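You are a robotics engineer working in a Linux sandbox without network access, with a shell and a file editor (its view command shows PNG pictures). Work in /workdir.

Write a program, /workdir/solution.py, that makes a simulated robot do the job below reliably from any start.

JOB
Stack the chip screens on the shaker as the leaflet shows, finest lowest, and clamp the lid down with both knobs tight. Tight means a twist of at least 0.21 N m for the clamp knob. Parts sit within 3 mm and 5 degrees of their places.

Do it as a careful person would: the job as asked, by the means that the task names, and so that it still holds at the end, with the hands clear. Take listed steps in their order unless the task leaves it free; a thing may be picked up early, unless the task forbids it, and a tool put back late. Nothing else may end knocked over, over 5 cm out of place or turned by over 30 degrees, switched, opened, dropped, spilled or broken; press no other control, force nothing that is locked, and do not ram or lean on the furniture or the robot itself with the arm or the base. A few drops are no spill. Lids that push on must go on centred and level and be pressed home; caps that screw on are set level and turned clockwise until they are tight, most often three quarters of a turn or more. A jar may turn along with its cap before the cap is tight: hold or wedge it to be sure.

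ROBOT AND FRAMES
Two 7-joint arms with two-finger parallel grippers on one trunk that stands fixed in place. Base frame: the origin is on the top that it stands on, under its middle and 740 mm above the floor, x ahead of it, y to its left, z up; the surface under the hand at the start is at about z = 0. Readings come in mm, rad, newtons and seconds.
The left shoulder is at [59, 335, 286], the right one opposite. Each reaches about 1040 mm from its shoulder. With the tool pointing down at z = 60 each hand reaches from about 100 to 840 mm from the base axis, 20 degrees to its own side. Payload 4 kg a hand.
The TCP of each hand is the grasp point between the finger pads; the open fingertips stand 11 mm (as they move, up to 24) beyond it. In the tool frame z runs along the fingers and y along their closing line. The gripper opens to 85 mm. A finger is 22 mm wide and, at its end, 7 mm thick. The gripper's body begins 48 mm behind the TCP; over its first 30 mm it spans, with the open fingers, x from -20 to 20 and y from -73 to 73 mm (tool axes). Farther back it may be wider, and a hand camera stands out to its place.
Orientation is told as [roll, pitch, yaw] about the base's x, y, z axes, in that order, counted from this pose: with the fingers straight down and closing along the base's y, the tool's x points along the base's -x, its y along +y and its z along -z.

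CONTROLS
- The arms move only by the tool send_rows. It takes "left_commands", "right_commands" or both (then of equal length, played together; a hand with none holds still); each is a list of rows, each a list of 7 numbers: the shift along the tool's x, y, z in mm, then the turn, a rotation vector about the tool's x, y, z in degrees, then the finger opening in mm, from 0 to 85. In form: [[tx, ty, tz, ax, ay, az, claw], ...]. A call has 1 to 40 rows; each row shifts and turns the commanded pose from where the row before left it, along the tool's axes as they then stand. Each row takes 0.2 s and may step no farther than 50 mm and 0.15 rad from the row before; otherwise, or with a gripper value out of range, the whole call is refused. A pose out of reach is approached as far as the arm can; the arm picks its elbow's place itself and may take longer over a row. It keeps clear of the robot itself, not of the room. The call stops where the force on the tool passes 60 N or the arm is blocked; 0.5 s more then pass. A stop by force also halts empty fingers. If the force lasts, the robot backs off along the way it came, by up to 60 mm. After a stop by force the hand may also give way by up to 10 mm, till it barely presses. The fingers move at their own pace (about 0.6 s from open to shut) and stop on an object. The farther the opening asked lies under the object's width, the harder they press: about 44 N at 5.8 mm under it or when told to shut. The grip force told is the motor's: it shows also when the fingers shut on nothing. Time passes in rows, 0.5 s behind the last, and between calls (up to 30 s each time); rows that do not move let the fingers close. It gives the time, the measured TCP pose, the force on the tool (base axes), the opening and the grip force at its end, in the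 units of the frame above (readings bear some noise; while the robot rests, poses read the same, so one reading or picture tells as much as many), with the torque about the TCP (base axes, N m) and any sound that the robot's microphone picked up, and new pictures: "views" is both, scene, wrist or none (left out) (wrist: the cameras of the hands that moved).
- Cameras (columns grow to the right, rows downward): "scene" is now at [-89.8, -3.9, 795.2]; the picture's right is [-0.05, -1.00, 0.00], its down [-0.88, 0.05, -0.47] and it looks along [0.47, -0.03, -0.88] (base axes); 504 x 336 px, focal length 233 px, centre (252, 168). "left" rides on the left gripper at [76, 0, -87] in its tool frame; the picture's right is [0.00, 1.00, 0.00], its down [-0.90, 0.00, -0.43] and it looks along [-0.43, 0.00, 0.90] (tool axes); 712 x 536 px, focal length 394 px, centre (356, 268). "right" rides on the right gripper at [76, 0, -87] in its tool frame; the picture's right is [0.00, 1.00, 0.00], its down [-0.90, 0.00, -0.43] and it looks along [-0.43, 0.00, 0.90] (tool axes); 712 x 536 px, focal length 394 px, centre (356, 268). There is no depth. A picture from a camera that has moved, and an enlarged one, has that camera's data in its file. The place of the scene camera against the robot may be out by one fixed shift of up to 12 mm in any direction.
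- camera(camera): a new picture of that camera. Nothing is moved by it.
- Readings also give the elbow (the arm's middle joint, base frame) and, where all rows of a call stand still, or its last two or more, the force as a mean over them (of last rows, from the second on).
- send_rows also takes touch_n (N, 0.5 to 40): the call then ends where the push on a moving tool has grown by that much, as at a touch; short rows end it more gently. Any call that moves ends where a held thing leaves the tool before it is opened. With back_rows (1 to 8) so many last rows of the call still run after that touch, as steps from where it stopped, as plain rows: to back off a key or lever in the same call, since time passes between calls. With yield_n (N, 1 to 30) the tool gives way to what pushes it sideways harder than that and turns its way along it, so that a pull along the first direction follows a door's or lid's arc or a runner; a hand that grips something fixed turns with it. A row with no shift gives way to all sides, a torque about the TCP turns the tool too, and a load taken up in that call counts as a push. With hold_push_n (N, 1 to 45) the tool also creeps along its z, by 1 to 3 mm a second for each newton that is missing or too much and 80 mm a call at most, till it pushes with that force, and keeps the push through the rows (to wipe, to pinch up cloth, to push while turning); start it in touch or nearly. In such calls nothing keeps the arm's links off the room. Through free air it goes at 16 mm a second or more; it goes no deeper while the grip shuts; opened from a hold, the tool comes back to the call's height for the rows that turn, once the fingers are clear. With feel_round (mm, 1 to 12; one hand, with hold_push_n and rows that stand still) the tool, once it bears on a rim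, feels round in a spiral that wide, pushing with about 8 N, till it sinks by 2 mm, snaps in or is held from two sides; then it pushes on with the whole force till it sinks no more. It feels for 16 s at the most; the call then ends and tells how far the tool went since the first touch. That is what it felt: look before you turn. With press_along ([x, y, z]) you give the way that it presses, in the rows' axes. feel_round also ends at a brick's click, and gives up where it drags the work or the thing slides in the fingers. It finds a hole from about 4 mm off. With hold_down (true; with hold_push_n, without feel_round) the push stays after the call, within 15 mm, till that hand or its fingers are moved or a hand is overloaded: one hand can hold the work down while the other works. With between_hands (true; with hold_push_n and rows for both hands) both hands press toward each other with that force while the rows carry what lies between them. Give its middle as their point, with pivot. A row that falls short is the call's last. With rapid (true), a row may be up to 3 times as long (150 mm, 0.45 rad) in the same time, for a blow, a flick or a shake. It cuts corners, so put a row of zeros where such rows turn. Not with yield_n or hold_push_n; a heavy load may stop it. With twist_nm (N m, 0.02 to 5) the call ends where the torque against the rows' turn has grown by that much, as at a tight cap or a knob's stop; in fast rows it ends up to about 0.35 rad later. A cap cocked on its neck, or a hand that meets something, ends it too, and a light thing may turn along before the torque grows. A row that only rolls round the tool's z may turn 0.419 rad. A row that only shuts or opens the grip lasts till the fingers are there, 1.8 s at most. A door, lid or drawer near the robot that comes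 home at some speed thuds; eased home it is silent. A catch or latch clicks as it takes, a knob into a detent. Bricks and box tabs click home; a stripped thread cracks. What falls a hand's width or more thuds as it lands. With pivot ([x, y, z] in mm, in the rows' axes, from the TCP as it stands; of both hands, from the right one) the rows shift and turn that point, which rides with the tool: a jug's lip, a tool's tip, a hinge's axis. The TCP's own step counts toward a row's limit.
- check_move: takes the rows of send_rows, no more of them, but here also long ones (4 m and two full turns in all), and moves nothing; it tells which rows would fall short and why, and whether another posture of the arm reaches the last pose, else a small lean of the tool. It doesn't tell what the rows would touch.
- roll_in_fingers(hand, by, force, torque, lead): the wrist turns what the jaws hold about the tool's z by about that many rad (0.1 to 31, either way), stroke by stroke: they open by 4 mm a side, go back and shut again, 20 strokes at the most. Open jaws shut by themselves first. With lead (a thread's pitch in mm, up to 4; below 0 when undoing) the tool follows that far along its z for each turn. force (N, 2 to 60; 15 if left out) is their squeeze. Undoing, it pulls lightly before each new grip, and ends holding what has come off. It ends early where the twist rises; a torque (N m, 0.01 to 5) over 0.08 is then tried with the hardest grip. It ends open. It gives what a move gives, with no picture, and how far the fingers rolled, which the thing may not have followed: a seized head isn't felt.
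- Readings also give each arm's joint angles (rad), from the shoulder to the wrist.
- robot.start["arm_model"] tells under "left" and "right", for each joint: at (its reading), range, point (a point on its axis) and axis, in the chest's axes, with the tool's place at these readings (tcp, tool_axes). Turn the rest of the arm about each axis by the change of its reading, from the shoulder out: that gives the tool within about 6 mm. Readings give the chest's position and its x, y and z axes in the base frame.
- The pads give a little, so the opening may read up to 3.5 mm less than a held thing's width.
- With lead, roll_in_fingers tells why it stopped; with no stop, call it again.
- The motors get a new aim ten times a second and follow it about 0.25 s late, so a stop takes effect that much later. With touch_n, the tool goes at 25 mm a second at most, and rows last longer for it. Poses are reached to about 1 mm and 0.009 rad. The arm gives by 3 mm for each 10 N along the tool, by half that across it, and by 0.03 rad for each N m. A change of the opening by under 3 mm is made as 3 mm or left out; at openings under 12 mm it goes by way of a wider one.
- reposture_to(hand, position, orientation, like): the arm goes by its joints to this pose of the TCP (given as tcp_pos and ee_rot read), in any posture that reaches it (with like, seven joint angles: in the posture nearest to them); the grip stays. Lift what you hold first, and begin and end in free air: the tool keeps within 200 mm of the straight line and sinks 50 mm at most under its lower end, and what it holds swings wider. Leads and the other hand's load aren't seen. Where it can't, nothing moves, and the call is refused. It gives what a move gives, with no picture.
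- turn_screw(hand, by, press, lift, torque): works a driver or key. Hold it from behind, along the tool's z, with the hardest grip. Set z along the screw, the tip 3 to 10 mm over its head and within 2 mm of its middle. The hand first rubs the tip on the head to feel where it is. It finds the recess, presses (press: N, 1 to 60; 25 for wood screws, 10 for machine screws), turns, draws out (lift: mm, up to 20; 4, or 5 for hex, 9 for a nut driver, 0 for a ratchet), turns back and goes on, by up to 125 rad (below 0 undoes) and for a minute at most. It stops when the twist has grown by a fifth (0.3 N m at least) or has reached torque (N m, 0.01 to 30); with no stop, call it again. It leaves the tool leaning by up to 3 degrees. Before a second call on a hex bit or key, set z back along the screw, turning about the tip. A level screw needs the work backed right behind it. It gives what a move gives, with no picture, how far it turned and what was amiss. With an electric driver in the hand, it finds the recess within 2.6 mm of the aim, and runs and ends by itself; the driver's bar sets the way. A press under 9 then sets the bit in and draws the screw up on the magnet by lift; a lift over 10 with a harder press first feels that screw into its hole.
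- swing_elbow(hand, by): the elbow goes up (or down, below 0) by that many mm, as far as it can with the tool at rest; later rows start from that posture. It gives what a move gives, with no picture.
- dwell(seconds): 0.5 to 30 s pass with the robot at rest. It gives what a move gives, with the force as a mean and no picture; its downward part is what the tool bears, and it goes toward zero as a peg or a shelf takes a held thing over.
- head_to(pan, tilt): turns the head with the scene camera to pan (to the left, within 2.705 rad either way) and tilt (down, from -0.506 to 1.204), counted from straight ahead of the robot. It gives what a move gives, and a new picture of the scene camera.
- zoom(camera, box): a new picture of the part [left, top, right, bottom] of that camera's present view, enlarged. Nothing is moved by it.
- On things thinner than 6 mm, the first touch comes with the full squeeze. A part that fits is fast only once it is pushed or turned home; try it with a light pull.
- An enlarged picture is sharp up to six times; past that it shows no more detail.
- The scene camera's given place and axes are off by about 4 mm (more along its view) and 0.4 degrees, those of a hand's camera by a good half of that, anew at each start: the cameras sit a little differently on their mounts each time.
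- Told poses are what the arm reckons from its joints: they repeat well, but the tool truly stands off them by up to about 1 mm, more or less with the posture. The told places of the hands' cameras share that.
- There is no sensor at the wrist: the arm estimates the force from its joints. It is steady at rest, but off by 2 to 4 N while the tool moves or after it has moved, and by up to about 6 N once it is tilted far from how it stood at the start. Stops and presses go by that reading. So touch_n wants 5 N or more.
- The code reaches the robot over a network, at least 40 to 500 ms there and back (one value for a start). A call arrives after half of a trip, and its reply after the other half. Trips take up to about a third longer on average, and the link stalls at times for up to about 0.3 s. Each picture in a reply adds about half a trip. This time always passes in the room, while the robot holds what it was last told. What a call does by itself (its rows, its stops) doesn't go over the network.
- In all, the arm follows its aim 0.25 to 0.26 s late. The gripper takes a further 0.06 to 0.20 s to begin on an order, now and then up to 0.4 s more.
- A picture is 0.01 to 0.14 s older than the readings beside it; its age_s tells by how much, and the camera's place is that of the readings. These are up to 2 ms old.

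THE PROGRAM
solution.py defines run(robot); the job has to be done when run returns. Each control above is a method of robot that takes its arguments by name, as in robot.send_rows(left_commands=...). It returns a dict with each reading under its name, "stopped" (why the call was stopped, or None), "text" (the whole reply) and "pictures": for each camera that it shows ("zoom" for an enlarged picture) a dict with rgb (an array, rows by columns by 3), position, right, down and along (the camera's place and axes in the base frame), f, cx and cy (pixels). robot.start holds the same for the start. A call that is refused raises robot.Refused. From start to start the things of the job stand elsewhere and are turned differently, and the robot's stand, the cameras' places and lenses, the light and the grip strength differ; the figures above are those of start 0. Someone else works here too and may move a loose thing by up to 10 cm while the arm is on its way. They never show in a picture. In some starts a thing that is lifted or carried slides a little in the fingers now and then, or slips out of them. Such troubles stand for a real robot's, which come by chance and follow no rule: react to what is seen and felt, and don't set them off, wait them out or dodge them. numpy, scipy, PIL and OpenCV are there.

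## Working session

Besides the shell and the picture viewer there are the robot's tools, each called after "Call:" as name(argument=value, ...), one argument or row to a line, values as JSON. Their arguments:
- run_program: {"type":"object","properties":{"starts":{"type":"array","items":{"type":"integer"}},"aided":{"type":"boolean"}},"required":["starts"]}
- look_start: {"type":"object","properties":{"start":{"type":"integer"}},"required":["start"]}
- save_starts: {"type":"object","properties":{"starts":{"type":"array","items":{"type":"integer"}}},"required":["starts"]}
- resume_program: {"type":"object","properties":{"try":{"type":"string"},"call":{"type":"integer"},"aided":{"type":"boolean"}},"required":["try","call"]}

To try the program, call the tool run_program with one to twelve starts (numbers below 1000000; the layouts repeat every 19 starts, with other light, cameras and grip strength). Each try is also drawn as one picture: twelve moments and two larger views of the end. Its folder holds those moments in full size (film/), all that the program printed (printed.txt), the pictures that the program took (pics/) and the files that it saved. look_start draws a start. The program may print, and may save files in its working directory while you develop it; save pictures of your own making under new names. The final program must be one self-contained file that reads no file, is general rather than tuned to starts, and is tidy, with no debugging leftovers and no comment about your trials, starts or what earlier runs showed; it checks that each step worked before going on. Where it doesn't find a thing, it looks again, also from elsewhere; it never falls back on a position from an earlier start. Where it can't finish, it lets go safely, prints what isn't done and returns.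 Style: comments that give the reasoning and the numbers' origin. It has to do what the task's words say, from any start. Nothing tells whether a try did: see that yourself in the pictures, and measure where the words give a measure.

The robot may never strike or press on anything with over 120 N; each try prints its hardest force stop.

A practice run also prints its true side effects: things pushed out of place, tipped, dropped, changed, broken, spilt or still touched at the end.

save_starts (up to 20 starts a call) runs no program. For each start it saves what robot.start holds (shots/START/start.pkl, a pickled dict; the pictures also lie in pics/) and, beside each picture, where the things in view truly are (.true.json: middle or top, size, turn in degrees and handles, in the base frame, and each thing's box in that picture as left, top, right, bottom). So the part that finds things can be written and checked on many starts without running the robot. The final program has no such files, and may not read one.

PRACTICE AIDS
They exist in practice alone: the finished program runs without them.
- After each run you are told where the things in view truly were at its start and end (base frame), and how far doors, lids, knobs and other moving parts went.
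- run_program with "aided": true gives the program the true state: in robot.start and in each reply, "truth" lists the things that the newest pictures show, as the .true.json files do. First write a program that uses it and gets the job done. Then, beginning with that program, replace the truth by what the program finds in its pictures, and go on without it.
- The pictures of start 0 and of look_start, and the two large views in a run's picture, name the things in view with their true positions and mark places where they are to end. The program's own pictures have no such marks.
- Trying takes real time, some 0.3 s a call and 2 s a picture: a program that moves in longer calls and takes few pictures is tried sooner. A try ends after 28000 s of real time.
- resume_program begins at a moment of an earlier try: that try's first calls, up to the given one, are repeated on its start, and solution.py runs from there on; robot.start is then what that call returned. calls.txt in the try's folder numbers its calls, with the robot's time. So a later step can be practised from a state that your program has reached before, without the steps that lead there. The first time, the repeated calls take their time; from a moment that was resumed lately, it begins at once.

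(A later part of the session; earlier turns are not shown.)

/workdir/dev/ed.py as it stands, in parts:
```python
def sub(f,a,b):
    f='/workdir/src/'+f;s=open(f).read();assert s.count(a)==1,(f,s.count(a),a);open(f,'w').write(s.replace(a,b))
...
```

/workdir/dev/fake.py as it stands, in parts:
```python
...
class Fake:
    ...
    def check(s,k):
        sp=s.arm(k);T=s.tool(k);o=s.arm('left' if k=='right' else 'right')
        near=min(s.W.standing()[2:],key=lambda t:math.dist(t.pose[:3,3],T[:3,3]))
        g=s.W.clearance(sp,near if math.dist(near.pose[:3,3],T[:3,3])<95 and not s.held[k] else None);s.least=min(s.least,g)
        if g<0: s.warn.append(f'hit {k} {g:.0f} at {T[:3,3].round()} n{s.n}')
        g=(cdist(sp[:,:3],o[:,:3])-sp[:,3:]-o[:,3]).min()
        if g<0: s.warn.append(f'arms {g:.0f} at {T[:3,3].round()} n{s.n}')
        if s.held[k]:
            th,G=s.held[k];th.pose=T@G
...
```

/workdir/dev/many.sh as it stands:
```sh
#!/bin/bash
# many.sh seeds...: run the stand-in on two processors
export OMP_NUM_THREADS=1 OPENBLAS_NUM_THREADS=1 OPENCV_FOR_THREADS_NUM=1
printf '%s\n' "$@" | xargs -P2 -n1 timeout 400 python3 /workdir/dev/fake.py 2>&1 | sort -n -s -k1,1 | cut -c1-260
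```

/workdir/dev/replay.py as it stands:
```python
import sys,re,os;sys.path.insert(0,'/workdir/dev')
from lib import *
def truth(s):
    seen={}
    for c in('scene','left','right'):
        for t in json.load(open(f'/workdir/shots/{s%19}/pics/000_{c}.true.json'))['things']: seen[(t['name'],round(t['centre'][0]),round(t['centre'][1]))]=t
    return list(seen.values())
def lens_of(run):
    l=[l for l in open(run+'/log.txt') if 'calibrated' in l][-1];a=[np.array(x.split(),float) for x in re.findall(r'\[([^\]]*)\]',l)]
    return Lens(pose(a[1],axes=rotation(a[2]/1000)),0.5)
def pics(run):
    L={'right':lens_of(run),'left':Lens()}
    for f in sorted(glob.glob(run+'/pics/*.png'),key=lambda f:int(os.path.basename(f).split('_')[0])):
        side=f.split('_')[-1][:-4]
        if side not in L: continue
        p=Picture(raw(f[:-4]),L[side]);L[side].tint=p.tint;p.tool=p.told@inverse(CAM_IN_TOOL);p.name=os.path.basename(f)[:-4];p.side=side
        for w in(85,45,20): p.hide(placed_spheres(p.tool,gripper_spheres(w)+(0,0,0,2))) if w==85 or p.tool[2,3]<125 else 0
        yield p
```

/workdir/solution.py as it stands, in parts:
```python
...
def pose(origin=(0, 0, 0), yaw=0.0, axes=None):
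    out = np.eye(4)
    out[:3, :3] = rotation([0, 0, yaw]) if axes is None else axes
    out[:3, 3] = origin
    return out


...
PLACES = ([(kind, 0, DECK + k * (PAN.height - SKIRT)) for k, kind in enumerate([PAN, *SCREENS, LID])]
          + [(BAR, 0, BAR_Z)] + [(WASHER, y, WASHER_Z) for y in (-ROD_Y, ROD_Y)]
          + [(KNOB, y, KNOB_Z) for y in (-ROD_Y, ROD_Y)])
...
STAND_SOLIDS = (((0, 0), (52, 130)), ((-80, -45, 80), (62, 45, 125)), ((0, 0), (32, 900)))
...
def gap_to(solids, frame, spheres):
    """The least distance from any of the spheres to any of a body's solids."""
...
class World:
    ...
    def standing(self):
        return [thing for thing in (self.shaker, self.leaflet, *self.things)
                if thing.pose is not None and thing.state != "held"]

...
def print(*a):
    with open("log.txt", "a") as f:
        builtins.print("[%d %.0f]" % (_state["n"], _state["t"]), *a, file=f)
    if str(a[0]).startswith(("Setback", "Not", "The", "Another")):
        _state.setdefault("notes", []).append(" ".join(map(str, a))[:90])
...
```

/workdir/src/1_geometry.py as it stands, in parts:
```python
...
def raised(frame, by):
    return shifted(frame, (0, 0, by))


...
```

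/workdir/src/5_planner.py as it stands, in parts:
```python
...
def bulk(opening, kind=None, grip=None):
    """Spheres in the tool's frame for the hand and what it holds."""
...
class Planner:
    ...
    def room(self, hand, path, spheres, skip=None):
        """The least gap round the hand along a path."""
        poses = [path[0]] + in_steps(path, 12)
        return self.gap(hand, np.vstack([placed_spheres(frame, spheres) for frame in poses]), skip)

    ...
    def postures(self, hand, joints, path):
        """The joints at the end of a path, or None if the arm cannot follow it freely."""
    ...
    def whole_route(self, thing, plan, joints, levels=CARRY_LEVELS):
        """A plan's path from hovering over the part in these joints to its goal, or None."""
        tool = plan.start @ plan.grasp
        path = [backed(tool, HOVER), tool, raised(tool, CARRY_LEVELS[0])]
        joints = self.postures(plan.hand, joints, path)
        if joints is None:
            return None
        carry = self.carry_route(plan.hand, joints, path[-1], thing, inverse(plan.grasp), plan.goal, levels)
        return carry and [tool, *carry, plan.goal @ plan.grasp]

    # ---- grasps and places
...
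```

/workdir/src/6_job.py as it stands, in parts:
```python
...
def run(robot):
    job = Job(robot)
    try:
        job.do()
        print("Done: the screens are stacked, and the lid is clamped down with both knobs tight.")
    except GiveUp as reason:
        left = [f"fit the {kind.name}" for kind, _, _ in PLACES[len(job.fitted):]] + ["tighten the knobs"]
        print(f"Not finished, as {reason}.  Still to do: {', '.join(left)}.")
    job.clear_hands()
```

```bash
cd /workdir; sed -n 84,200p dev/fake.py | cut -c1-250 | sed -n 1,75p; (NUDGE=0.15 SLIP=0.1 OMP_NUM_THREADS=1 timeout 500 python3 dev/fake.py -v 1002 > /tmp/v1.txt 2>&1 & NUDGE=0.15 SLIP=0.1 OMP_NUM_THREADS=1 timeout 500 python3 dev/fake.py -v 1013 > /tmp/v2.txt 2>&1; wait); grep -v "^   grip\|inspect" /tmp/v1.txt | tail -12 | cut -c1-200; echo; grep -v "^   grip\|inspect" /tmp/v2.txt | tail -42 | head -24 | cut -c1-200
```

```text
                    s.q[k]=s.ik(k,s.q[k],raised(T,floor-P[2,3]));s.check(k);return s.reply('force grew by as much as was asked')
            s.q[k]=q;s.grip(k,r[6]);s.check(k)
            if s.held[k] and not touch_n and s.rng.random()<s.slip:
                th=s.held[k][0];p=pose((*th.pose[:2,3],0),heading(th.pose))
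                if 20<th.pose[2,3] and not(th.kind is KNOB and 220<th.pose[2,3]<250) and free(s.W,th.kind,p,th):
                    if s.rng.random()<.5 and th.kind.count==1: p=p@pose(axes=rotation(circle(.2,0,36)[s.rng.integers(36)]));p=raised(p,-carried(p,th.kind.outline)[:,2].min())
                    th.pose,th.state,s.held[k],s.w[k]=p,'loose',None,0.;print('FAKE slip',th.kind.name);return s.reply('the held thing left the tool')
        return s.reply()
    def grip(s,k,w):
        T=s.tool(k)
        if s.held[k]:
            th=s.held[k][0]
            if w>th.kind.grasp.width:
                th.state='loose';s.held[k]=None;s.w[k]=w
                if th.pose[2,3]<20:
                    if th.pose[2,3]>2 or not free(s.W,th.kind,th.pose,th,0): s.warn.append(f'bad release {th.kind.name} {th.pose[:3,3].round()}')
                    th.pose=pose((*th.pose[:2,3],0),heading(th.pose))
            return
        if w==0 and s.w[k]>0:
            for th in s.W.things:
                if th.state!='held' and any(mismatch(th.pose@g,T)[0]<4 for lean in LEANS for g in grasps(th.kind,lean) if math.dist(th.pose[:3,3],T[:3,3])<100):
                    s.held[k]=(th,inverse(T)@th.pose);th.state='held';s.w[k]=th.kind.grasp.width;s.picks+=1;return
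        s.w[k]=w
    def check_move(s,left_commands=None,right_commands=None):
        k,rows=('left',left_commands) if left_commands else('right',right_commands);T=s.tool(k);q=s.q[k]
        for r in rows:
            N=T@pose(r[:3],axes=rotation(np.radians(r[3:6])))
            for P in in_steps([T,N],45):
                q=s.ik(k,q,P)
                if q is None: print('FAKE check short');return{k+' hand would fall short':1}
            T=N
        return {}
    def reposture_to(s,hand,position,orientation,like):
        a=s.q[hand];b=s.ik(hand,np.array(like),pose(position,axes=Rotation.from_euler('xyz',orientation).as_matrix()@TOOL_DOWN));s.repos+=1
        for u in np.linspace(0,1,25): s.q[hand]=a+u*(b-a);s.check(hand)
        s.t+=2+np.abs(b-a).max()*1.2;return s.reply()
    def roll_in_fingers(s,hand,by,force,torque,lead):
        T=s.tool(hand);th=min((t for t in s.W.things if t.kind is KNOB),key=lambda t:apart(t.pose,T));assert apart(th.pose,T)<3
        s.held[hand]=None;th.state='loose';s.w[hand]=41.;left=(th.pose[2,3]-KNOB_Z+1.2)/1.25;d=min(by/TURN,max(left,0))
        th.pose=raised(th.pose,-d*1.25)@pose(yaw=-d*TURN);s.q[hand]=s.ik(hand,s.q[hand],raised(T,-d*1.25));s.t+=8+d*25;s.turns[th]=left<=by/TURN
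        return s.reply('the twist at the wrist rose to the torque asked for' if s.turns[th] else None,**{'fingers rolled':d*TURN})
    def dwell(s,seconds): s.t+=seconds;return s.reply()
class FP(Picture):
    def __init__(s,T):
        s.frame=T@CAM_IN_TOOL;s.focal=394.;s.centre=np.array([355.5,267.5]);s.clear=np.ones((536,712),np.float32);s.tint=None;s.doubt=.5
def install(F):
    W=F.W
    def picture(job,hand,data=None):
        p=FP(hand.now);other=job.left if hand is job.right else job.right;F.t+=.4;F.shots+=1
        p.hide(np.vstack([placed_spheres(hand.now,gripper_spheres(hand.width)+(0,0,0,2)),other.spheres()]))
        sx,sy=W.shaker.pose[:2,3];m=np.zeros((536,712),np.float32)
        g=np.mgrid[0:536,0:712];ray=np.dstack([(g[1]-355.5)/394,(g[0]-267.5)/394,np.ones((536,712))])@p.frame[:3,:3].T
        at=p.frame[:2,3]+ray[...,:2]*(p.frame[2,3]/np.maximum(-ray[...,2:],1e-3))
        m[(at[...,0]>-100)&(at[...,0]<sx+328)&(at[...,1]>sy-600)&(at[...,1]<sy+975)]=1
        p.ids=np.full(m.shape,-1,np.int32)
        bodies=[(t,carried(t.pose,t.kind.outline if t.kind is not LEAFLET else block((0,193),(-210,210),[0]).tolist()+block([193],(-210,210),[265]).tolist())) for t in(W.leaflet,W.shaker,*W.things)]
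        bodies+=[(None,circle(52,z)+(x,y,0)) for x,y,z in[(0,0,0)]]+[(None,np.vstack([circle(50,0),circle(50,min(340,p.frame[2,3]-60))])+(60,y,0)) for y in(-330,330)]
        for i,(t,pts) in sorted(enumerate(bodies),key=lambda b:-np.linalg.norm(b[1][1].mean(0)-p.frame[:3,3])):
            px,dep=p.project(pts)
            if (dep>5).all() or (t is W.leaflet and (dep>5).mean()>.6):
                hull=cv2.convexHull(px.clip(-4e3,4e3).astype(np.int32));cv2.fillConvexPoly(m,hull,0);cv2.fillConvexPoly(p.ids,hull,i)
        p.classes=Keep({"table":m});p.bodies=[b[0] for b in bodies];return p
    def share(p,t):
        spots,px,n=silhouette(p,carried(t.pose,t.kind.outline));mine=(p.ids==p.bodies.index(t)).astype(np.float32)
        if (p.project(spots)[1]<=5).any(): return 0,0,1
        return p.at(p.clear,px[None])[0].mean(),p.at(p.clear*mine,(px-2*n)[None])[0].mean(),394/np.median(p.project(spots)[1])
    def mkfit(p,t,where=None):
        v,u,sc=share(p,t);return Fit(t.pose.copy() if where is None else where,u/max(v,1e-6),v,1.,.1,sc)
    def sym(t,near):
        if t.kind.round: return pose(t.pose[:3,3],heading(near))
        if t.kind in(KNOB,BAR): return pose(t.pose[:3,3],heading(near)+wrapped(heading(t.pose)-heading(near),TURN/6 if t.kind is KNOB else math.pi))
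        return t.pose.copy()
    def alike(kind): return [t for t in(W.leaflet,W.shaker,*W.things) if t.kind is kind]
    def detect(p,kind,floor=0.):
        fits=[mkfit(p,t,sym(t,pose())) for t in alike(kind) if not t.askew and apart(t.pose,p.frame)<2.3*p.frame[2,3]]
[62 243] found [('shaker', 415.0, 65.0), ('leaflet', 539.0, -135.0), ('catch pan', 353.0, 509.0), ('blue screen', 220.0, -491.0), ('green screen', 404.0, 298.0), ('yellow screen', 432.0, -359.0), ('re
[62 243]    relay catch pan left 0.0 [353. 509.] [250.  24.]
FAKE slip catch pan
[70 266] Setback: the left hand was stopped: the held thing left the tool
[78 296]    located catch pan [250.   24.4   0. ] tilt 0.0 yaw -129 3
[81 313]    located catch pan [250.   24.4   0. ] tilt 0.0 yaw -129 3
[81 313] fit catch pan [250.   24.4] -129  tool yaw -99 -90
[92 339]    relay blue screen right 0.3 [ 220. -491.] [ 350. -256.]
FAKE slip blue screen
[98 353] Setback: the right hand was stopped: the held thing left the tool
[163 583] Not finished, as the blue screen is nowhere to be seen.  Still to do: fit the blue screen, fit the green screen, fit the yellow screen, fit the red screen, fit the lid, fit the clamp bar, fi
1002 FAIL 1 t588 cpu80 picks3 rep17 pics90 gap8 3 ['Setback: the left hand was stopped: the held thing left the ', 'Setback: the right hand was stopped: the held thing left the', 'Not finished, as the

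FAKE slip washer
[435 1515] Setback: the left hand was stopped: the held thing left the tool
[441 1542]    located washer [ 265.5 -297.3    0. ] tilt 0.0 yaw 150 3
[444 1557]    located washer [ 265.5 -297.3    0. ] tilt 0.0 yaw 150 3
[444 1557]    relay washer left 0.0 [ 265. -297.] [ 370. -114.]
FAKE slip washer
[451 1577] Setback: the left hand was stopped: the held thing left the tool
[457 1606]    located washer [ 265.5 -297.3    0. ] tilt 0.0 yaw 150 3
[460 1620]    located washer [ 265.5 -297.3    0. ] tilt 0.0 yaw 150 3
[460 1620]    relay washer left 0.0 [ 265. -297.] [ 370. -114.]
FAKE slip washer
[468 1642] Setback: the left hand was stopped: the held thing left the tool
[474 1671]    located washer [ 269.5 -183.5    0. ] tilt 0.0 yaw 150 3
[478 1692]    located washer [ 269.5 -183.5    0. ] tilt 0.0 yaw 150 3
[478 1692] fit washer [ 269.5 -183.5] 150  tool yaw 120 90
FAKE slip washer
[485 1708] Setback: the right hand was stopped: the held thing left the tool
[492 1731]    located washer [ 265.5 -297.3    0. ] tilt 0.0 yaw 120 3
[495 1745]    located washer [ 265.5 -297.3    0. ] tilt 0.0 yaw 120 3
[495 1745]    relay washer left 0.0 [ 265. -297.] [ 370. -114.]
FAKE slip washer
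[503 1769] Setback: the left hand was stopped: the held thing left the tool
[509 1797]    located washer [ 269.5 -183.5    0. ] tilt 0.0 yaw 120 3
[512 1816]    located washer [ 269.5 -183.5    0. ] tilt 0.0 yaw 120 3
```

```bash
cd /workdir; NUDGE=0.15 SLIP=0.003 dev/many.sh $(seq 1000 1018) | grep -v "^FAKE" | cut -c1-210 > /tmp/h2.txt; cat /tmp/h2.txt
```

```text
Still running in the background as job /tmp/bash_jobs.1000/a5d2292ab4cb (pid 13588).
```

```bash
cat /tmp/h2.txt
```

```text
1000 OK t1289 cpu55 picks26 rep3 pics112 gap2 0  
1001 OK t1228 cpu43 picks25 rep2 pics106 gap2 0  
1002 OK t1519 cpu100 picks27 rep12 pics150 gap2 1 ['Setback: no way to carry the green screen'] 
1003 OK t1316 cpu72 picks26 rep5 pics117 gap2 0  
1004 OK t1290 cpu74 picks25 rep2 pics113 gap2 0  
1005 OK t1194 cpu69 picks25 rep2 pics103 gap2 0  
1006 OK t1315 cpu71 picks27 rep9 pics117 gap2 1 ['Setback: the right hand was stopped: the held thing left the'] 
1007 OK t1366 cpu61 picks28 rep5 pics123 gap2 1 ['Setback: the right hand was stopped: the held thing left the'] 
1008 OK t1238 cpu57 picks26 rep1 pics107 gap2 0  
1009 OK t1543 cpu73 picks29 rep5 pics160 gap-3 1 ['Setback: the right hand was stopped: the held thing left the'] ['hit right -3 at [114.  59. 123.] n106', 'hit right -3 at [114.  59. 123.] n106']
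1010 OK t1301 cpu47 picks27 rep1 pics118 gap-6 0  ['hit right -1 at [ 83. -20.  49.] n181', 'hit right -1 at [ 83. -20.  63.] n181']
1011 OK t1451 cpu68 picks30 rep5 pics139 gap2 1 ['Setback: the right hand was stopped: the held thing left the'] 
1012 OK t1343 cpu57 picks28 rep3 pics123 gap2 1 ['Setback: the right hand was stopped: the held thing left the'] 
1013 OK t1401 cpu95 picks28 rep3 pics130 gap2 2 ['Setback: the right hand was stopped: the held thing left the'] 
1014 OK t1252 cpu81 picks26 rep5 pics110 gap2 0  
1015 OK t1345 cpu109 picks28 rep7 pics125 gap2 1 ['Setback: the right hand was stopped: the held thing left the'] 
1016 OK t1387 cpu80 picks29 rep6 pics131 gap2 0  
1017 OK t1310 cpu55 picks26 rep2 pics115 gap2 0  
1018 OK t1227 cpu61 picks25 rep3 pics106 gap2 1 ['Setback: the left hand was stopped: the held thing left the '] 
```

```bash
cd /workdir; cat > /tmp/h.py <<'E'
import sys,re
s=open('/workdir/dev/fake.py').read()
s=s.replace("if g<0: s.warn.append(","if g<0: print('HIT',k,round(g,1),T[:3,3].round(),s.w[k],bool(s.held[k]),[f.name for f in traceback.extract_stack() if f.filename=='solution.py'][-5:],[(t.kind.name,round(gap_to(t.kind.solids,t.pose,sp),1)) for t in s.W.standing() if gap_to(t.kind.solids,t.pose,sp)<0],round(gap_to(STAND_SOLIDS,pose(),sp),1))\n        if g<0: s.warn.append(")
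exec(s)
E
for s in 1009 1010; do NUDGE=0.15 SLIP=0.003 OMP_NUM_THREADS=1 timeout 500 python3 /tmp/h.py -v $s > /tmp/v$s.txt 2>&1 & done; wait; for s in 1009 1010; do grep -v "  grip\|inspect" /tmp/v$s.txt | grep -B3 -A1 HIT | cut -c1-220 | head -16; echo; done
```

```text
[72 295] fit catch pan [450.  167.6] 0  tool yaw -60 -90
[84 332]    relay blue screen right 0.3 [ 168. -461.] [ 430. -472.]
[95 360] fit blue screen [ 430.  -472.4] -143 [ 2.  0.  0. -3.] tool yaw 142 -75
HIT right -2.9 [114.  59. 123.] 85.0 False ['travel', 'go', 'move', 'send', 'call'] [] -2.9
HIT right -2.9 [114.  59. 123.] 85.0 False ['travel', 'go', 'move', 'send', 'call'] [] -2.9
[107 391] fit green screen [163.6 -54.7] -66 [ 1.  0. -2. -4.] tool yaw -156 -90

[152 469] fit washer [477.8 239.3] 0  tool yaw -90 -90
[163 499] fit knob [ 252.3 -136.8] -17  tool yaw -77 -90
[176 658]    relay knob right 0.45 [ 81. -19.] [190.  13.]
HIT right -0.7 [ 83. -20.  49.] 33 True ['pick', 'go', 'move', 'send', 'call'] [] -0.7
HIT right -0.9 [ 83. -20.  63.] 33 True ['pick', 'go', 'move', 'send', 'call'] [] -0.9
HIT right -2.0 [ 83. -20.  78.] 33 True ['pick', 'go', 'move', 'send', 'call'] [] -2.0
HIT right -6.1 [ 83. -20.  92.] 33 True ['pick', 'go', 'move', 'send', 'call'] [] -6.1
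HIT right -6.1 [ 83. -20.  92.] 33 True ['pick', 'go', 'move', 'send', 'call'] [] -6.1
HIT right -6.1 [ 83. -20.  92.] 33 True ['carry', 'go', 'move', 'send', 'call'] [] -6.1
[187 683] fit knob [190.   13.3] 29  tool yaw -91 -90
```

```bash
cd /workdir; cat > /tmp/e6.py <<'E'
import sys;sys.path.insert(0,'/workdir/dev')
from ed import *
sub('5_planner.py','''        joints = self.postures(plan.hand, joints, path)
        if joints is None:
            return None
''','''        joints = self.postures(plan.hand, joints, path)
        # A leaning hand that rises straight up does not leave the way that it came.
        lift = [raised(tool, 10), path[-1]]
        if joints is None or self.room(plan.hand, lift, bulk(thing.kind.grasp.width), thing) < 1:
            return None
''')
E
python3 /tmp/e6.py; ./build.sh dev/tail.py; NUDGE=0.15 SLIP=0.003 dev/many.sh 1010 1002 $(seq 0 18) | grep -v "^FAKE" | cut -c1-170 > /tmp/h2.txt; cat /tmp/h2.txt
```

```text
2093 solution.py
Still running in the background as job /tmp/bash_jobs.1000/24ba486934eb (pid 13737).
```

```bash
cat /tmp/h2.txt; cd /workdir; grep -h stroke runs/027_start134/log.txt runs/027_start142/log.txt | cut -c1-170
```

```text
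0 OK t1297 cpu49 picks26 rep2 pics113 gap2 1 ['Setback: the left hand was stopped: the held thing left the '] 
1 OK t1394 cpu76 picks29 rep1 pics129 gap2 1 ['Setback: the left hand was stopped: the held thing left the '] 
2 OK t1252 cpu55 picks26 rep3 pics109 gap2 0  
3 OK t1456 cpu75 picks30 rep3 pics143 gap2 3 ['Setback: the left hand was stopped: the held thing left the ', 'Setback: the right hand was stopped: the held thing left th
4 OK t1361 cpu99 picks29 rep3 pics129 gap2 2 ['Setback: the right arm cannot take the lid that way', 'Setback: the right hand was stopped: the held thing left the'] 
5 OK t1391 cpu78 picks28 rep3 pics133 gap2 2 ['Setback: the right hand was stopped: the held thing left the', 'Setback: the left hand was stopped: the held thing left the
6 OK t1286 cpu109 picks26 rep5 pics113 gap2 0  
7 OK t1296 cpu115 picks27 rep5 pics120 gap1 0  
8 OK t1346 cpu127 picks28 rep6 pics122 gap1 0  
9 OK t1399 cpu64 picks29 rep3 pics133 gap2 1 ['Setback: the right hand was stopped: the held thing left the'] 
10 OK t1282 cpu63 picks27 rep3 pics116 gap2 0  
11 OK t1209 cpu56 picks25 rep1 pics107 gap2 1 ['Setback: the right hand was stopped: the held thing left the'] 
12 OK t1404 cpu62 picks29 rep2 pics129 gap2 2 ['Setback: the right hand was stopped: the held thing left the'] 
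13 OK t1430 cpu79 picks29 rep6 pics137 gap2 4 ['Setback: the right hand was stopped: the held thing left the'] 
14 OK t1250 cpu65 picks26 rep9 pics110 gap2 0  
15 OK t1260 cpu96 picks26 rep7 pics109 gap2 1 ['Another view is needed: no way for the right hand'] 
16 OK t1295 cpu89 picks27 rep5 pics116 gap1 0  
17 OK t1288 cpu94 picks27 rep3 pics119 gap2 1 ['Setback: the right hand was stopped: the held thing left the'] 
18 OK t1415 cpu71 picks30 rep5 pics138 gap2 2 ['Setback: the right hand was stopped: the held thing left the'] 
1002 OK t1519 cpu117 picks27 rep12 pics150 gap2 1 ['Setback: no way to carry the green screen'] 
1010 FAIL 10 t973 cpu128 picks13 rep4 pics161 gap2 15 ['Setback: no hand can take the knob', 'Not finished, as too many setbacks.  Still to do: fit the kn'] 
[570 1181]    stroke -267 14  -28 zero -0.10 mean 0.02 [-0.03 -0.05  0.11  0.07  0.02  0.06] 229.0 -1.765
[596 1220]    stroke -103 14  29 zero -0.10 mean 0.07 [0.07 0.09 0.06 0.05 0.06 0.07] 229.0 -0.817
[626 1260]    stroke -267 14  -30 zero -0.10 mean 0.08 [0.11 0.08 0.22 0.13 0.08 0.09] 228.5 -1.236
[656 1301]    stroke -103 14  29 zero -0.10 mean 0.09 [0.   0.16 0.16 0.18 0.14 0.06] 228.5 -1.264
[673 1324]    stroke -267 4  -28 zero -0.10 mean 0.33 [0.24 0.23 0.24 0.58] 228.0 -0.009
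[692 1350]    stroke -103 3  23 zero -0.10 mean 0.35 [0.27 0.4  0.38] 228.0 1.147
[722 1388]    stroke -267 14  10 zero -0.10 mean 0.28 [0.25 0.01 0.5  0.37 0.16 0.4 ] 228.0 -1.223
[741 1414]    stroke -103 3  22 zero -0.10 mean 0.42 [0.2  0.58 0.47] 228.0 0.764
[761 1438]    stroke -267 4 stayed 4 zero -0.10 mean 0.35 [0.25 0.35 0.31 0.47] 227.4 0.318
[791 1477]    stroke -103 14  11 zero -0.10 mean 0.23 [ 0.13  0.1   0.28  0.31 -0.01  0.33] 228.0 -1.36
[820 1516]    stroke -267 13 stayed 3 zero -0.10 mean 0.31 [0.19 0.23 0.54 0.22 0.25 0.61] 227.4 -1.194
[839 1542]    stroke -103 3 stayed 3 zero -0.10 mean 0.40 [0.42 0.41 0.35] 227.4 0.33
[862 1570]    stroke -267 7 stayed 2 zero -0.10 mean 0.32 [0.19 0.19 0.29 0.41 0.16 0.54] 227.4 -0.209
[886 1601]    stroke -103 8 stayed 2 zero -0.10 mean 0.27 [-0.02  0.44  0.11  0.16  0.54  0.43] 227.4 -0.478
[670 1687]    stroke -17 14  -29 zero 0.23 mean -0.07 [-0.16 -0.28  0.09 -0.09 -0.1  -0.09] 229.0 -1.354
[700 1736]    stroke 147 14  -28 zero 0.23 mean -0.05 [-0.17  0.04 -0.17  0.01 -0.16 -0.01] 229.0 -1.599
[729 1786]    stroke -17 14  28 zero 0.23 mean 0.04 [-0.07  0.07  0.06 -0.05  0.04  0.15] 228.5 -0.871
[756 1833]    stroke 147 11  -18 zero 0.23 mean 0.23 [0.08 0.2  0.12 0.36 0.36 0.36] 228.5 -0.616
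[778 1867]    stroke -17 6  -9 zero 0.23 mean 0.25 [0.24 0.12 0.07 0.25 0.26 0.58] 228.0 -0.009
[808 1918]    stroke 147 14 stayed 7 zero 0.23 mean 0.24 [ 0.26  0.08  0.28  0.09 -0.01  0.29] 228.5 -0.782
[838 1967]    stroke -17 14  20 zero 0.23 mean 0.18 [ 0.14 -0.03 -0.22  0.48  0.   -0.03] 228.0 -1.155
[868 2019]    stroke 147 14 stayed 3 zero 0.23 mean 0.14 [-0.14  0.28  0.15  0.1   0.29  0.12] 228.5 -0.857
[896 2064]    stroke -17 14 stayed 2 zero 0.23 mean 0.20 [-0.03  0.31  0.27 -0.13  0.45  0.12] 227.4 -1.457
[926 2117]    stroke 147 14 stayed 3 zero 0.23 mean 0.24 [-0.21  0.34  0.32  0.3   0.16  0.28] 228.5 -0.876
[956 2165]    stroke -17 14 stayed 3 zero 0.23 mean 0.23 [0.24 0.4  0.22 0.2  0.36 0.1 ] 227.4 -1.485
```

```bash
cd /workdir; cat > /tmp/e7.py <<'E'
import sys;sys.path.insert(0,'/workdir/dev')
from ed import *
sub('5_planner.py','''        # A leaning hand that rises straight up does not leave the way that it came.
        lift = [raised(tool, 10), path[-1]]
        if joints is None or self.room(plan.hand, lift, bulk(thing.kind.grasp.width), thing) < 1:
            return None
''','''        if joints is None:
            return None
''')
E
python3 /tmp/e7.py; ./build.sh final; grep -n -i "debug\|trial\|\bruns\?\b\|open(\|start [0-9]\|earlier\|TODO" solution.py | cut -c1-150; awk 'length>120{print FILENAME": "FNR": "length}' solution.py; python3 - <<'E'
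import ast,re,collections
s=open('/workdir/solution.py').read();t=ast.parse(s)
words=collections.Counter(re.findall(r'[A-Za-z_]\w*',s))
names=set()
for n in ast.walk(t):
    if isinstance(n,(ast.FunctionDef,ast.ClassDef)): names.add(n.name)
    elif isinstance(n,ast.Name) and isinstance(n.ctx,ast.Store): names.add(n.id)
    elif isinstance(n,ast.Attribute) and isinstance(n.ctx,ast.Store): names.add(n.attr)
    elif isinstance(n,ast.arg): names.add(n.arg)
    elif isinstance(n,ast.alias): names.add((n.asname or n.name).split('.')[0])
print('used once:',[n for n in names if words[n]<2])
for f in ast.walk(t):
    if isinstance(f,ast.FunctionDef):
        st={n.id for n in ast.walk(f) if isinstance(n,ast.Name) and isinstance(n.ctx,ast.Store)}|{a.arg for a in f.args.args}
        ld={n.id for n in ast.walk(f) if isinstance(n,ast.Name) and isinstance(n.ctx,ast.Load)}
        if st-ld-{'_','self'}: print(f.name,st-ld)
E
grep -n "print(" solution.py | cut -c1-150
```

```text
2049 solution.py
289:MAP_ORIGIN, MAP_SHAPE = (-100.0, -950.0), (450, 900)   # rows run along x, columns along y
866:        """Counted from the pose as read, so that errors of earlier moves do not add up."""
926:        """Run a knob along its thread with a light grip.  Gives the turns made, and why it stopped."""
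956:    squared: bool = False        # its pose's axes run along its wires
1942:        raise Setback("a knob does not run down its thread")
2021:        # Everything is found before anything is moved, so that no move runs into what is unknown.
2041:def run(robot):
used once: []
1565:                    print(f"Another view is needed: {setback}")
1981:                print(f"The knobs withstand a twist of about {np.mean(held):.2f} N m.")
2000:                print(f"Setback: {setback}")
2009:                print(f"Setback: {setback}")
2038:                print(f"The {hand.side} hand stays where it is: {setback}")
2045:        print("Done: the screens are stacked, and the lid is clamped down with both knobs tight.")
2048:        print(f"Not finished, as {reason}.  Still to do: {', '.join(left)}.")
```

```bash
cd /workdir; cat > /tmp/e8.py <<'E'
import sys;sys.path.insert(0,'/workdir/dev')
from ed import *
sub('6_job.py','''    except GiveUp as reason:
        left = [f"fit the {kind.name}" for kind, _, _ in PLACES[len(job.fitted):]] + ["tighten the knobs"]
        print(f"Not finished, as {reason}.  Still to do: {', '.join(left)}.")
''','''    except Exception as reason:   # also after what was not foreseen, the hands are to let go safely
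        left = [f"fit the {kind.name}" for kind, _, _ in PLACES[len(job.fitted):]] + ["tighten the knobs"]
        print(f"Not finished: {reason}.  Still to do: {', '.join(left)}.")
''')
E
python3 /tmp/e8.py; ./build.sh final; cp solution.py /tmp/final_028.py; rm -rf /tmp/src_028; cp -r src /tmp/src_028; tail -14 solution.py
```

```text
2049 solution.py
                    self.travel(hand, hand.rest)
            except Setback as setback:
                print(f"The {hand.side} hand stays where it is: {setback}")


def run(robot):
    job = Job(robot)
    try:
        job.do()
        print("Done: the screens are stacked, and the lid is clamped down with both knobs tight.")
    except Exception as reason:   # also after what was not foreseen, the hands are to let go safely
        left = [f"fit the {kind.name}" for kind, _, _ in PLACES[len(job.fitted):]] + ["tighten the knobs"]
        print(f"Not finished: {reason}.  Still to do: {', '.join(left)}.")
    job.clear_hands()
```

Call:
run_program(
  starts=[143,144,145,146,147,148,149,150,151,152],
)

```text
start 143: the program ran to its end; ended at 1698 s after 787 calls; force stops 0; side effects: none; picture: runs/028_start143/film.png
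truly, at the start (base frame, mm): catch pan middle [497.0, 253.0, 18.0], turned 36.0 degrees; blue screen middle [177.0, -435.0, 18.0], turned 6.0 degrees; green screen middle [323.0, 154.0, 18.0], turned -97.0 degrees; yellow screen middle [387.0, -489.0, 18.0], turned -106.0 degrees; red screen middle [173.0, 163.0, 18.0], turned 4.0 degrees; screen lid middle [346.0, -318.0, 15.0], turned -95.0 degrees; clamp bar middle [118.0, -88.0, 6.0], turned 97.0 degrees; nylon washer middle [568.0, 77.0, 3.0], turned 121.0 degrees; nylon washer middle [418.0, 66.0, 3.0], turned 4.0 degrees; clamp knob middle [267.0, -89.0, 10.0], turned -160.0 degrees; clamp knob middle [200.0, -247.0, 10.0], turned 30.0 degrees
truly, at the end (base frame, mm): catch pan middle [415.0, -86.0, 58.0], turned 31.0 degrees; blue screen middle [415.0, -86.0, 86.0], turned -90.0 degrees; green screen middle [416.0, -86.0, 114.0], turned -91.0 degrees; yellow screen middle [415.0, -85.0, 142.0], turned -90.0 degrees; red screen middle [415.0, -84.0, 170.0], turned -90.0 degrees; screen lid middle [415.0, -84.0, 195.0], turned -123.0 degrees; clamp bar middle [415.0, -86.0, 216.0], turned 90.0 degrees; nylon washer middle [416.0, -167.0, 224.0], turned 5.0 degrees; clamp knob middle [415.0, -167.0, 237.0], turned 43.0 degrees; clamp knob middle [415.0, -3.0, 238.0], turned -5.0 degrees
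The knobs withstand a twist of about 0.39 N m.
Done: the screens are stacked, and the lid is clamped down with both knobs tight.

start 144: the program ran to its end; ended at 1401 s after 763 calls; force stops 0; side effects: none; picture: runs/028_start144/film.png
truly, at the start (base frame, mm): catch pan middle [532.0, 253.0, 18.0], turned -129.0 degrees; blue screen middle [288.0, -531.0, 18.0], turned 103.0 degrees; green screen middle [341.0, 149.0, 18.0], turned -99.0 degrees; yellow screen middle [442.0, -413.0, 18.0], turned -89.0 degrees; red screen middle [176.0, 212.0, 18.0], turned 8.0 degrees; screen lid middle [390.0, -271.0, 15.0], turned 88.0 degrees; clamp bar middle [232.0, -323.0, 6.0], turned -95.0 degrees; nylon washer middle [489.0, 130.0, 3.0], turned 99.0 degrees; nylon washer middle [539.0, 17.0, 3.0], turned 63.0 degrees; clamp knob middle [189.0, 100.0, 10.0], turned 87.0 degrees; clamp knob middle [417.0, -574.0, 10.0], turned 86.0 degrees
truly, at the end (base frame, mm): catch pan middle [415.0, -85.0, 58.0], turned -158.0 degrees; blue screen middle [416.0, -85.0, 86.0], turned -90.0 degrees; green screen middle [415.0, -86.0, 114.0], turned -90.0 degrees; yellow screen middle [415.0, -85.0, 142.0], turned -90.0 degrees; red screen middle [415.0, -84.0, 170.0], turned -90.0 degrees; screen lid middle [415.0, -85.0, 195.0], turned 87.0 degrees; clamp bar middle [416.0, -85.0, 216.0], turned -90.0 degrees; nylon washer middle [416.0, -167.0, 224.0], turned 119.0 degrees; clamp knob middle [415.0, -167.0, 237.0], turned -54.0 degrees; clamp knob middle [415.0, -3.0, 238.0], turned -7.0 degrees
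The knobs withstand a twist of about 0.39 N m.
Done: the screens are stacked, and the lid is clamped down with both knobs tight.

start 145: the program ran to its end; ended at 1809 s after 874 calls; force stops 0; side effects: none; picture: runs/028_start145/film.png
truly, at the start (base frame, mm): catch pan middle [476.0, 169.0, 18.0], turned -163.0 degrees; blue screen middle [288.0, -466.0, 18.0], turned 108.0 degrees; green screen middle [194.0, 50.0, 18.0], turned 169.0 degrees; yellow screen middle [456.0, -445.0, 18.0], turned -86.0 degrees; red screen middle [394.0, 397.0, 18.0], turned -41.0 degrees; screen lid middle [425.0, -282.0, 15.0], turned 171.0 degrees; clamp bar middle [186.0, -134.0, 6.0], turned 26.0 degrees; nylon washer middle [563.0, -29.0, 3.0], turned 153.0 degrees; nylon washer middle [284.0, 153.0, 3.0], turned 167.0 degrees; clamp knob middle [202.0, -224.0, 10.0], turned 81.0 degrees; clamp knob middle [245.0, -297.0, 10.0], turned 81.0 degrees
truly, at the end (base frame, mm): catch pan middle [415.0, -85.0, 58.0], turned 166.0 degrees; blue screen middle [415.0, -86.0, 86.0], turned -90.0 degrees; green screen middle [415.0, -85.0, 114.0], turned -90.0 degrees; yellow screen middle [415.0, -85.0, 142.0], turned -90.0 degrees; red screen middle [415.0, -84.0, 170.0], turned -91.0 degrees; screen lid middle [415.0, -84.0, 195.0], turned 176.0 degrees; clamp bar middle [414.0, -85.0, 216.0], turned 90.0 degrees; nylon washer middle [415.0, -167.0, 225.0], turned 156.0 degrees; clamp knob middle [415.0, -3.0, 238.0], turned 16.0 degrees; clamp knob middle [415.0, -167.0, 238.0], turned -13.0 degrees
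Setback: the right hand was stopped: stopped in row 5 (right hand): the held thing left the tool; the commanded pose is now the measured one
Setback: the right hand was stopped: stopped in row 5 (right hand): the held thing left the tool; the commanded pose is now the measured one
Setback: the right hand was stopped: stopped in row 7 (right hand): the held thing left the tool; the commanded pose is now the measured one
The knobs withstand a twist of about 0.41 N m.
Done: the screens are stacked, and the lid is clamped down with both knobs tight.

start 146: the program ran to its end; ended at 1549 s after 758 calls; force stops 0; side effects: none; picture: runs/028_start146/film.png
truly, at the start (base frame, mm): catch pan middle [244.0, 239.0, 18.0], turned -172.0 degrees; blue screen middle [133.0, -582.0, 18.0], turned -63.0 degrees; green screen middle [320.0, 10.0, 18.0], turned -90.0 degrees; yellow screen middle [351.0, -583.0, 18.0], turned -53.0 degrees; red screen middle [156.0, 43.0, 18.0], turned 174.0 degrees; screen lid middle [419.0, -403.0, 15.0], turned 116.0 degrees; clamp bar middle [205.0, -311.0, 6.0], turned 118.0 degrees; nylon washer middle [223.0, -81.0, 3.0], turned 73.0 degrees; nylon washer middle [430.0, -3.0, 3.0], turned 50.0 degrees; clamp knob middle [262.0, -147.0, 10.0], turned 84.0 degrees; clamp knob middle [163.0, -106.0, 10.0], turned 92.0 degrees
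truly, at the end (base frame, mm): catch pan middle [415.0, -185.0, 58.0], turned 96.0 degrees; blue screen middle [415.0, -185.0, 86.0], turned -90.0 degrees; green screen middle [416.0, -186.0, 114.0], turned -90.0 degrees; yellow screen middle [415.0, -186.0, 142.0], turned -90.0 degrees; red screen middle [415.0, -185.0, 170.0], turned -89.0 degrees; screen lid middle [414.0, -185.0, 195.0], turned 117.0 degrees; clamp bar middle [415.0, -184.0, 216.0], turned 90.0 degrees; nylon washer middle [416.0, -267.0, 224.0], turned 50.0 degrees; clamp knob middle [415.0, -267.0, 237.0], turned -42.0 degrees; clamp knob middle [415.0, -103.0, 238.0], turned 36.0 degrees
Setback: the left arm cannot take the knob that way
Setback: reposture_to was refused: it found no way there; nothing moved
Setback: reposture_to was refused: it found no way there; nothing moved
Setback: reposture_to was refused: it found no way there; nothing moved
Setback: reposture_to was refused: it found no way there; nothing moved
Setback: the left arm cannot take the knob that way
The knobs withstand a twist of about 0.39 N m.
Done: the screens are stacked, and the lid is clamped down with both knobs tight.

start 147: the program ran to its end; ended at 1659 s after 769 calls; force stops 0; side effects: none; picture: runs/028_start147/film.png
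truly, at the start (base frame, mm): catch pan middle [369.0, 482.0, 18.0], turned -105.0 degrees; blue screen middle [242.0, -408.0, 18.0], turned 141.0 degrees; green screen middle [363.0, 282.0, 18.0], turned -108.0 degrees; yellow screen middle [419.0, -294.0, 18.0], turned 3.0 degrees; red screen middle [198.0, 378.0, 18.0], turned -177.0 degrees; screen lid middle [358.0, -119.0, 15.0], turned -84.0 degrees; clamp bar middle [181.0, 84.0, 6.0], turned 23.0 degrees; nylon washer middle [580.0, 369.0, 3.0], turned -44.0 degrees; nylon washer middle [248.0, 264.0, 3.0], turned -59.0 degrees; clamp knob middle [210.0, -44.0, 10.0], turned 9.0 degrees; clamp knob middle [224.0, -137.0, 10.0], turned -41.0 degrees
truly, at the end (base frame, mm): catch pan middle [415.0, 65.0, 58.0], turned -71.0 degrees; blue screen middle [416.0, 66.0, 86.0], turned -90.0 degrees; green screen middle [415.0, 65.0, 114.0], turned -90.0 degrees; yellow screen middle [415.0, 65.0, 142.0], turned -90.0 degrees; red screen middle [415.0, 65.0, 170.0], turned -90.0 degrees; screen lid middle [415.0, 66.0, 195.0], turned -84.0 degrees; clamp bar middle [415.0, 65.0, 216.0], turned 90.0 degrees; clamp knob middle [415.0, -17.0, 237.0], turned -136.0 degrees; clamp knob middle [415.0, 147.0, 238.0], turned -129.0 degrees
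Setback: the washer is not where it was
The knobs withstand a twist of about 0.41 N m.
Done: the screens are stacked, and the lid is clamped down with both knobs tight.

start 148: the program ran to its end; ended at 1780 s after 885 calls; force stops 0; side effects: none; picture: runs/028_start148/film.png
truly, at the start (base frame, mm): catch pan middle [508.0, 206.0, 18.0], turned 85.0 degrees; blue screen middle [143.0, -451.0, 18.0], turned -4.0 degrees; green screen middle [313.0, 160.0, 18.0], turned -102.0 degrees; yellow screen middle [389.0, -551.0, 18.0], turned 17.0 degrees; red screen middle [266.0, 334.0, 18.0], turned -33.0 degrees; screen lid middle [394.0, -304.0, 15.0], turned 87.0 degrees; clamp bar middle [164.0, -42.0, 6.0], turned 42.0 degrees; nylon washer middle [283.0, 56.0, 3.0], turned 15.0 degrees; nylon washer middle [81.0, 135.0, 3.0], turned 28.0 degrees; clamp knob middle [263.0, -306.0, 10.0], turned -66.0 degrees; clamp knob middle [196.0, -321.0, 10.0], turned -163.0 degrees; leaflet middle [580.0, -274.0, 133.0], turned -91.0 degrees
truly, at the end (base frame, mm): catch pan middle [366.0, -85.0, 58.0], turned 82.0 degrees; blue screen middle [365.0, -84.0, 86.0], turned -90.0 degrees; green screen middle [366.0, -85.0, 114.0], turned -90.0 degrees; yellow screen middle [365.0, -85.0, 142.0], turned -90.0 degrees; red screen middle [366.0, -86.0, 170.0], turned -90.0 degrees; screen lid middle [367.0, -86.0, 195.0], turned 87.0 degrees; clamp bar middle [365.0, -85.0, 216.0], turned 90.0 degrees; nylon washer middle [366.0, -167.0, 224.0], turned -19.0 degrees; clamp knob middle [365.0, -167.0, 237.0], turned 168.0 degrees; clamp knob middle [365.0, -3.0, 238.0], turned 104.0 degrees
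Setback: reposture_to was refused: it found no way there; nothing moved
Setback: reposture_to was refused: it found no way there; nothing moved
Setback: reposture_to was refused: it found no way there; nothing moved
The knobs withstand a twist of about 0.44 N m.
Done: the screens are stacked, and the lid is clamped down with both knobs tight.

start 149: the program ran to its end; ended at 1480 s after 707 calls; force stops 0; side effects: none; picture: runs/028_start149/film.png
truly, at the start (base frame, mm): catch pan middle [573.0, 74.0, 18.0], turned 176.0 degrees; blue screen middle [121.0, -462.0, 18.0], turned -5.0 degrees; green screen middle [284.0, -94.0, 18.0], turned 11.0 degrees; yellow screen middle [395.0, -694.0, 18.0], turned 157.0 degrees; red screen middle [165.0, 137.0, 18.0], turned 20.0 degrees; screen lid middle [379.0, -480.0, 15.0], turned -90.0 degrees; clamp bar middle [201.0, -281.0, 6.0], turned 113.0 degrees; nylon washer middle [425.0, -123.0, 3.0], turned -175.0 degrees; clamp knob middle [285.0, -488.0, 10.0], turned 1.0 degrees
truly, at the end (base frame, mm): catch pan middle [415.0, -286.0, 58.0], turned 172.0 degrees; blue screen middle [415.0, -285.0, 86.0], turned -90.0 degrees; green screen middle [415.0, -285.0, 114.0], turned -90.0 degrees; yellow screen middle [416.0, -286.0, 142.0], turned -90.0 degrees; red screen middle [417.0, -285.0, 170.0], turned -91.0 degrees; screen lid middle [417.0, -284.0, 195.0], turned -94.0 degrees; clamp bar middle [415.0, -286.0, 216.0], turned 90.0 degrees; nylon washer middle [415.0, -203.0, 225.0], turned -98.0 degrees; clamp knob middle [415.0, -367.0, 237.0], turned -102.0 degrees; clamp knob middle [415.0, -203.0, 237.0], turned 134.0 degrees
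Setback: the right hand was stopped: stopped in row 6 (right hand): the held thing left the tool; the commanded pose is now the measured one
The knobs withstand a twist of about 0.40 N m.
Done: the screens are stacked, and the lid is clamped down with both knobs tight.

start 150: the program ran to its end; ended at 1338 s after 688 calls; force stops 0; side effects: none; picture: runs/028_start150/film.png
truly, at the start (base frame, mm): catch pan middle [387.0, -45.0, 18.0], turned -6.0 degrees; blue screen middle [121.0, -661.0, 18.0], turned -175.0 degrees; green screen middle [336.0, -192.0, 18.0], turned -94.0 degrees; yellow screen middle [279.0, -644.0, 18.0], turned 109.0 degrees; red screen middle [114.0, -116.0, 18.0], turned 170.0 degrees; screen lid middle [451.0, -581.0, 15.0], turned 94.0 degrees; clamp bar middle [207.0, -382.0, 6.0], turned 129.0 degrees; nylon washer middle [623.0, -320.0, 3.0], turned 159.0 degrees; nylon washer middle [554.0, -320.0, 3.0], turned 4.0 degrees; clamp knob middle [310.0, -502.0, 10.0], turned 90.0 degrees; clamp knob middle [173.0, -521.0, 10.0], turned -115.0 degrees
truly, at the end (base frame, mm): catch pan middle [415.0, -385.0, 58.0], turned -6.0 degrees; blue screen middle [416.0, -385.0, 86.0], turned -90.0 degrees; green screen middle [416.0, -385.0, 114.0], turned -90.0 degrees; yellow screen middle [416.0, -385.0, 142.0], turned -90.0 degrees; red screen middle [415.0, -385.0, 170.0], turned -90.0 degrees; screen lid middle [415.0, -384.0, 195.0], turned 93.0 degrees; clamp bar middle [416.0, -385.0, 216.0], turned -90.0 degrees; nylon washer middle [415.0, -303.0, 225.0], turned 159.0 degrees; nylon washer middle [416.0, -467.0, 224.0], turned 4.0 degrees; clamp knob middle [415.0, -467.0, 237.0],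 turned 4.0 degrees; clamp knob middle [415.0, -303.0, 238.0], turned 170.0 degrees
The knobs withstand a twist of about 0.44 N m.
Done: the screens are stacked, and the lid is clamped down with both knobs tight.

start 151: the program ran to its end; ended at 1585 s after 829 calls; force stops 0; side effects: none; picture: runs/028_start151/film.png
truly, at the start (base frame, mm): catch pan middle [483.0, 346.0, 18.0], turned -39.0 degrees; blue screen middle [229.0, -474.0, 18.0], turned -73.0 degrees; green screen middle [358.0, 154.0, 18.0], turned -107.0 degrees; yellow screen middle [438.0, -466.0, 18.0], turned -86.0 degrees; red screen middle [130.0, 172.0, 18.0], turned -11.0 degrees; screen lid middle [301.0, -296.0, 15.0], turned 94.0 degrees; clamp bar middle [555.0, 102.0, 6.0], turned -152.0 degrees; nylon washer middle [549.0, -66.0, 3.0], turned -25.0 degrees; nylon washer middle [319.0, -104.0, 3.0], turned 37.0 degrees; clamp knob middle [228.0, -81.0, 10.0], turned 108.0 degrees; clamp knob middle [177.0, -313.0, 10.0], turned 179.0 degrees
truly, at the end (base frame, mm): catch pan middle [416.0, -85.0, 58.0], turned -44.0 degrees; blue screen middle [416.0, -85.0, 86.0], turned -93.0 degrees; green screen middle [416.0, -85.0, 114.0], turned -90.0 degrees; yellow screen middle [416.0, -85.0, 142.0], turned -90.0 degrees; red screen middle [416.0, -85.0, 170.0], turned -90.0 degrees; screen lid middle [415.0, -86.0, 195.0], turned 86.0 degrees; clamp bar middle [414.0, -86.0, 216.0], turned -90.0 degrees; nylon washer middle [415.0, -167.0, 225.0], turned -21.0 degrees; clamp knob middle [415.0, -167.0, 237.0], turned 5.0 degrees; clamp knob middle [415.0, -3.0, 238.0], turned -139.0 degrees
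Setback: the red screen is not where it was
The knobs withstand a twist of about 0.46 N m.
Done: the screens are stacked, and the lid is clamped down with both knobs tight.

start 152: the program ran to its end; ended at 1422 s after 743 calls; force stops 0; side effects: none; picture: runs/028_start152/film.png
truly, at the start (base frame, mm): catch pan middle [498.0, 393.0, 18.0], turned 77.0 degrees; blue screen middle [190.0, -473.0, 18.0], turned -172.0 degrees; green screen middle [183.0, 166.0, 18.0], turned -101.0 degrees; yellow screen middle [386.0, -442.0, 18.0], turned 1.0 degrees; red screen middle [340.0, 415.0, 18.0], turned 93.0 degrees; screen lid middle [345.0, -255.0, 15.0], turned -70.0 degrees; clamp bar middle [219.0, 16.0, 6.0], turned -155.0 degrees; nylon washer middle [345.0, 144.0, 3.0], turned -48.0 degrees; nylon washer middle [527.0, 166.0, 3.0], turned 109.0 degrees; clamp knob middle [215.0, -127.0, 10.0], turned 149.0 degrees; clamp knob middle [121.0, -169.0, 10.0], turned 94.0 degrees; leaflet middle [634.0, -235.0, 133.0], turned -90.0 degrees
truly, at the end (base frame, mm): catch pan middle [416.0, -35.0, 58.0], turned 108.0 degrees; blue screen middle [415.0, -34.0, 86.0], turned -90.0 degrees; green screen middle [415.0, -35.0, 114.0], turned -90.0 degrees; yellow screen middle [415.0, -35.0, 142.0], turned -90.0 degrees; red screen middle [415.0, -35.0, 170.0], turned -89.0 degrees; screen lid middle [416.0, -35.0, 195.0], turned -40.0 degrees; clamp bar middle [415.0, -35.0, 216.0], turned -90.0 degrees; clamp knob middle [415.0, -117.0, 237.0], turned 27.0 degrees; clamp knob middle [415.0, 47.0, 238.0], turned 44.0 degrees
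Setback: the catch pan is not where it was
Setback: the catch pan is not where it was
Setback: the right arm cannot take the blue screen that way
The knobs withstand a twist of about 0.45 N m.
Done: the screens are stacked, and the lid is clamped down with both knobs tight.
```

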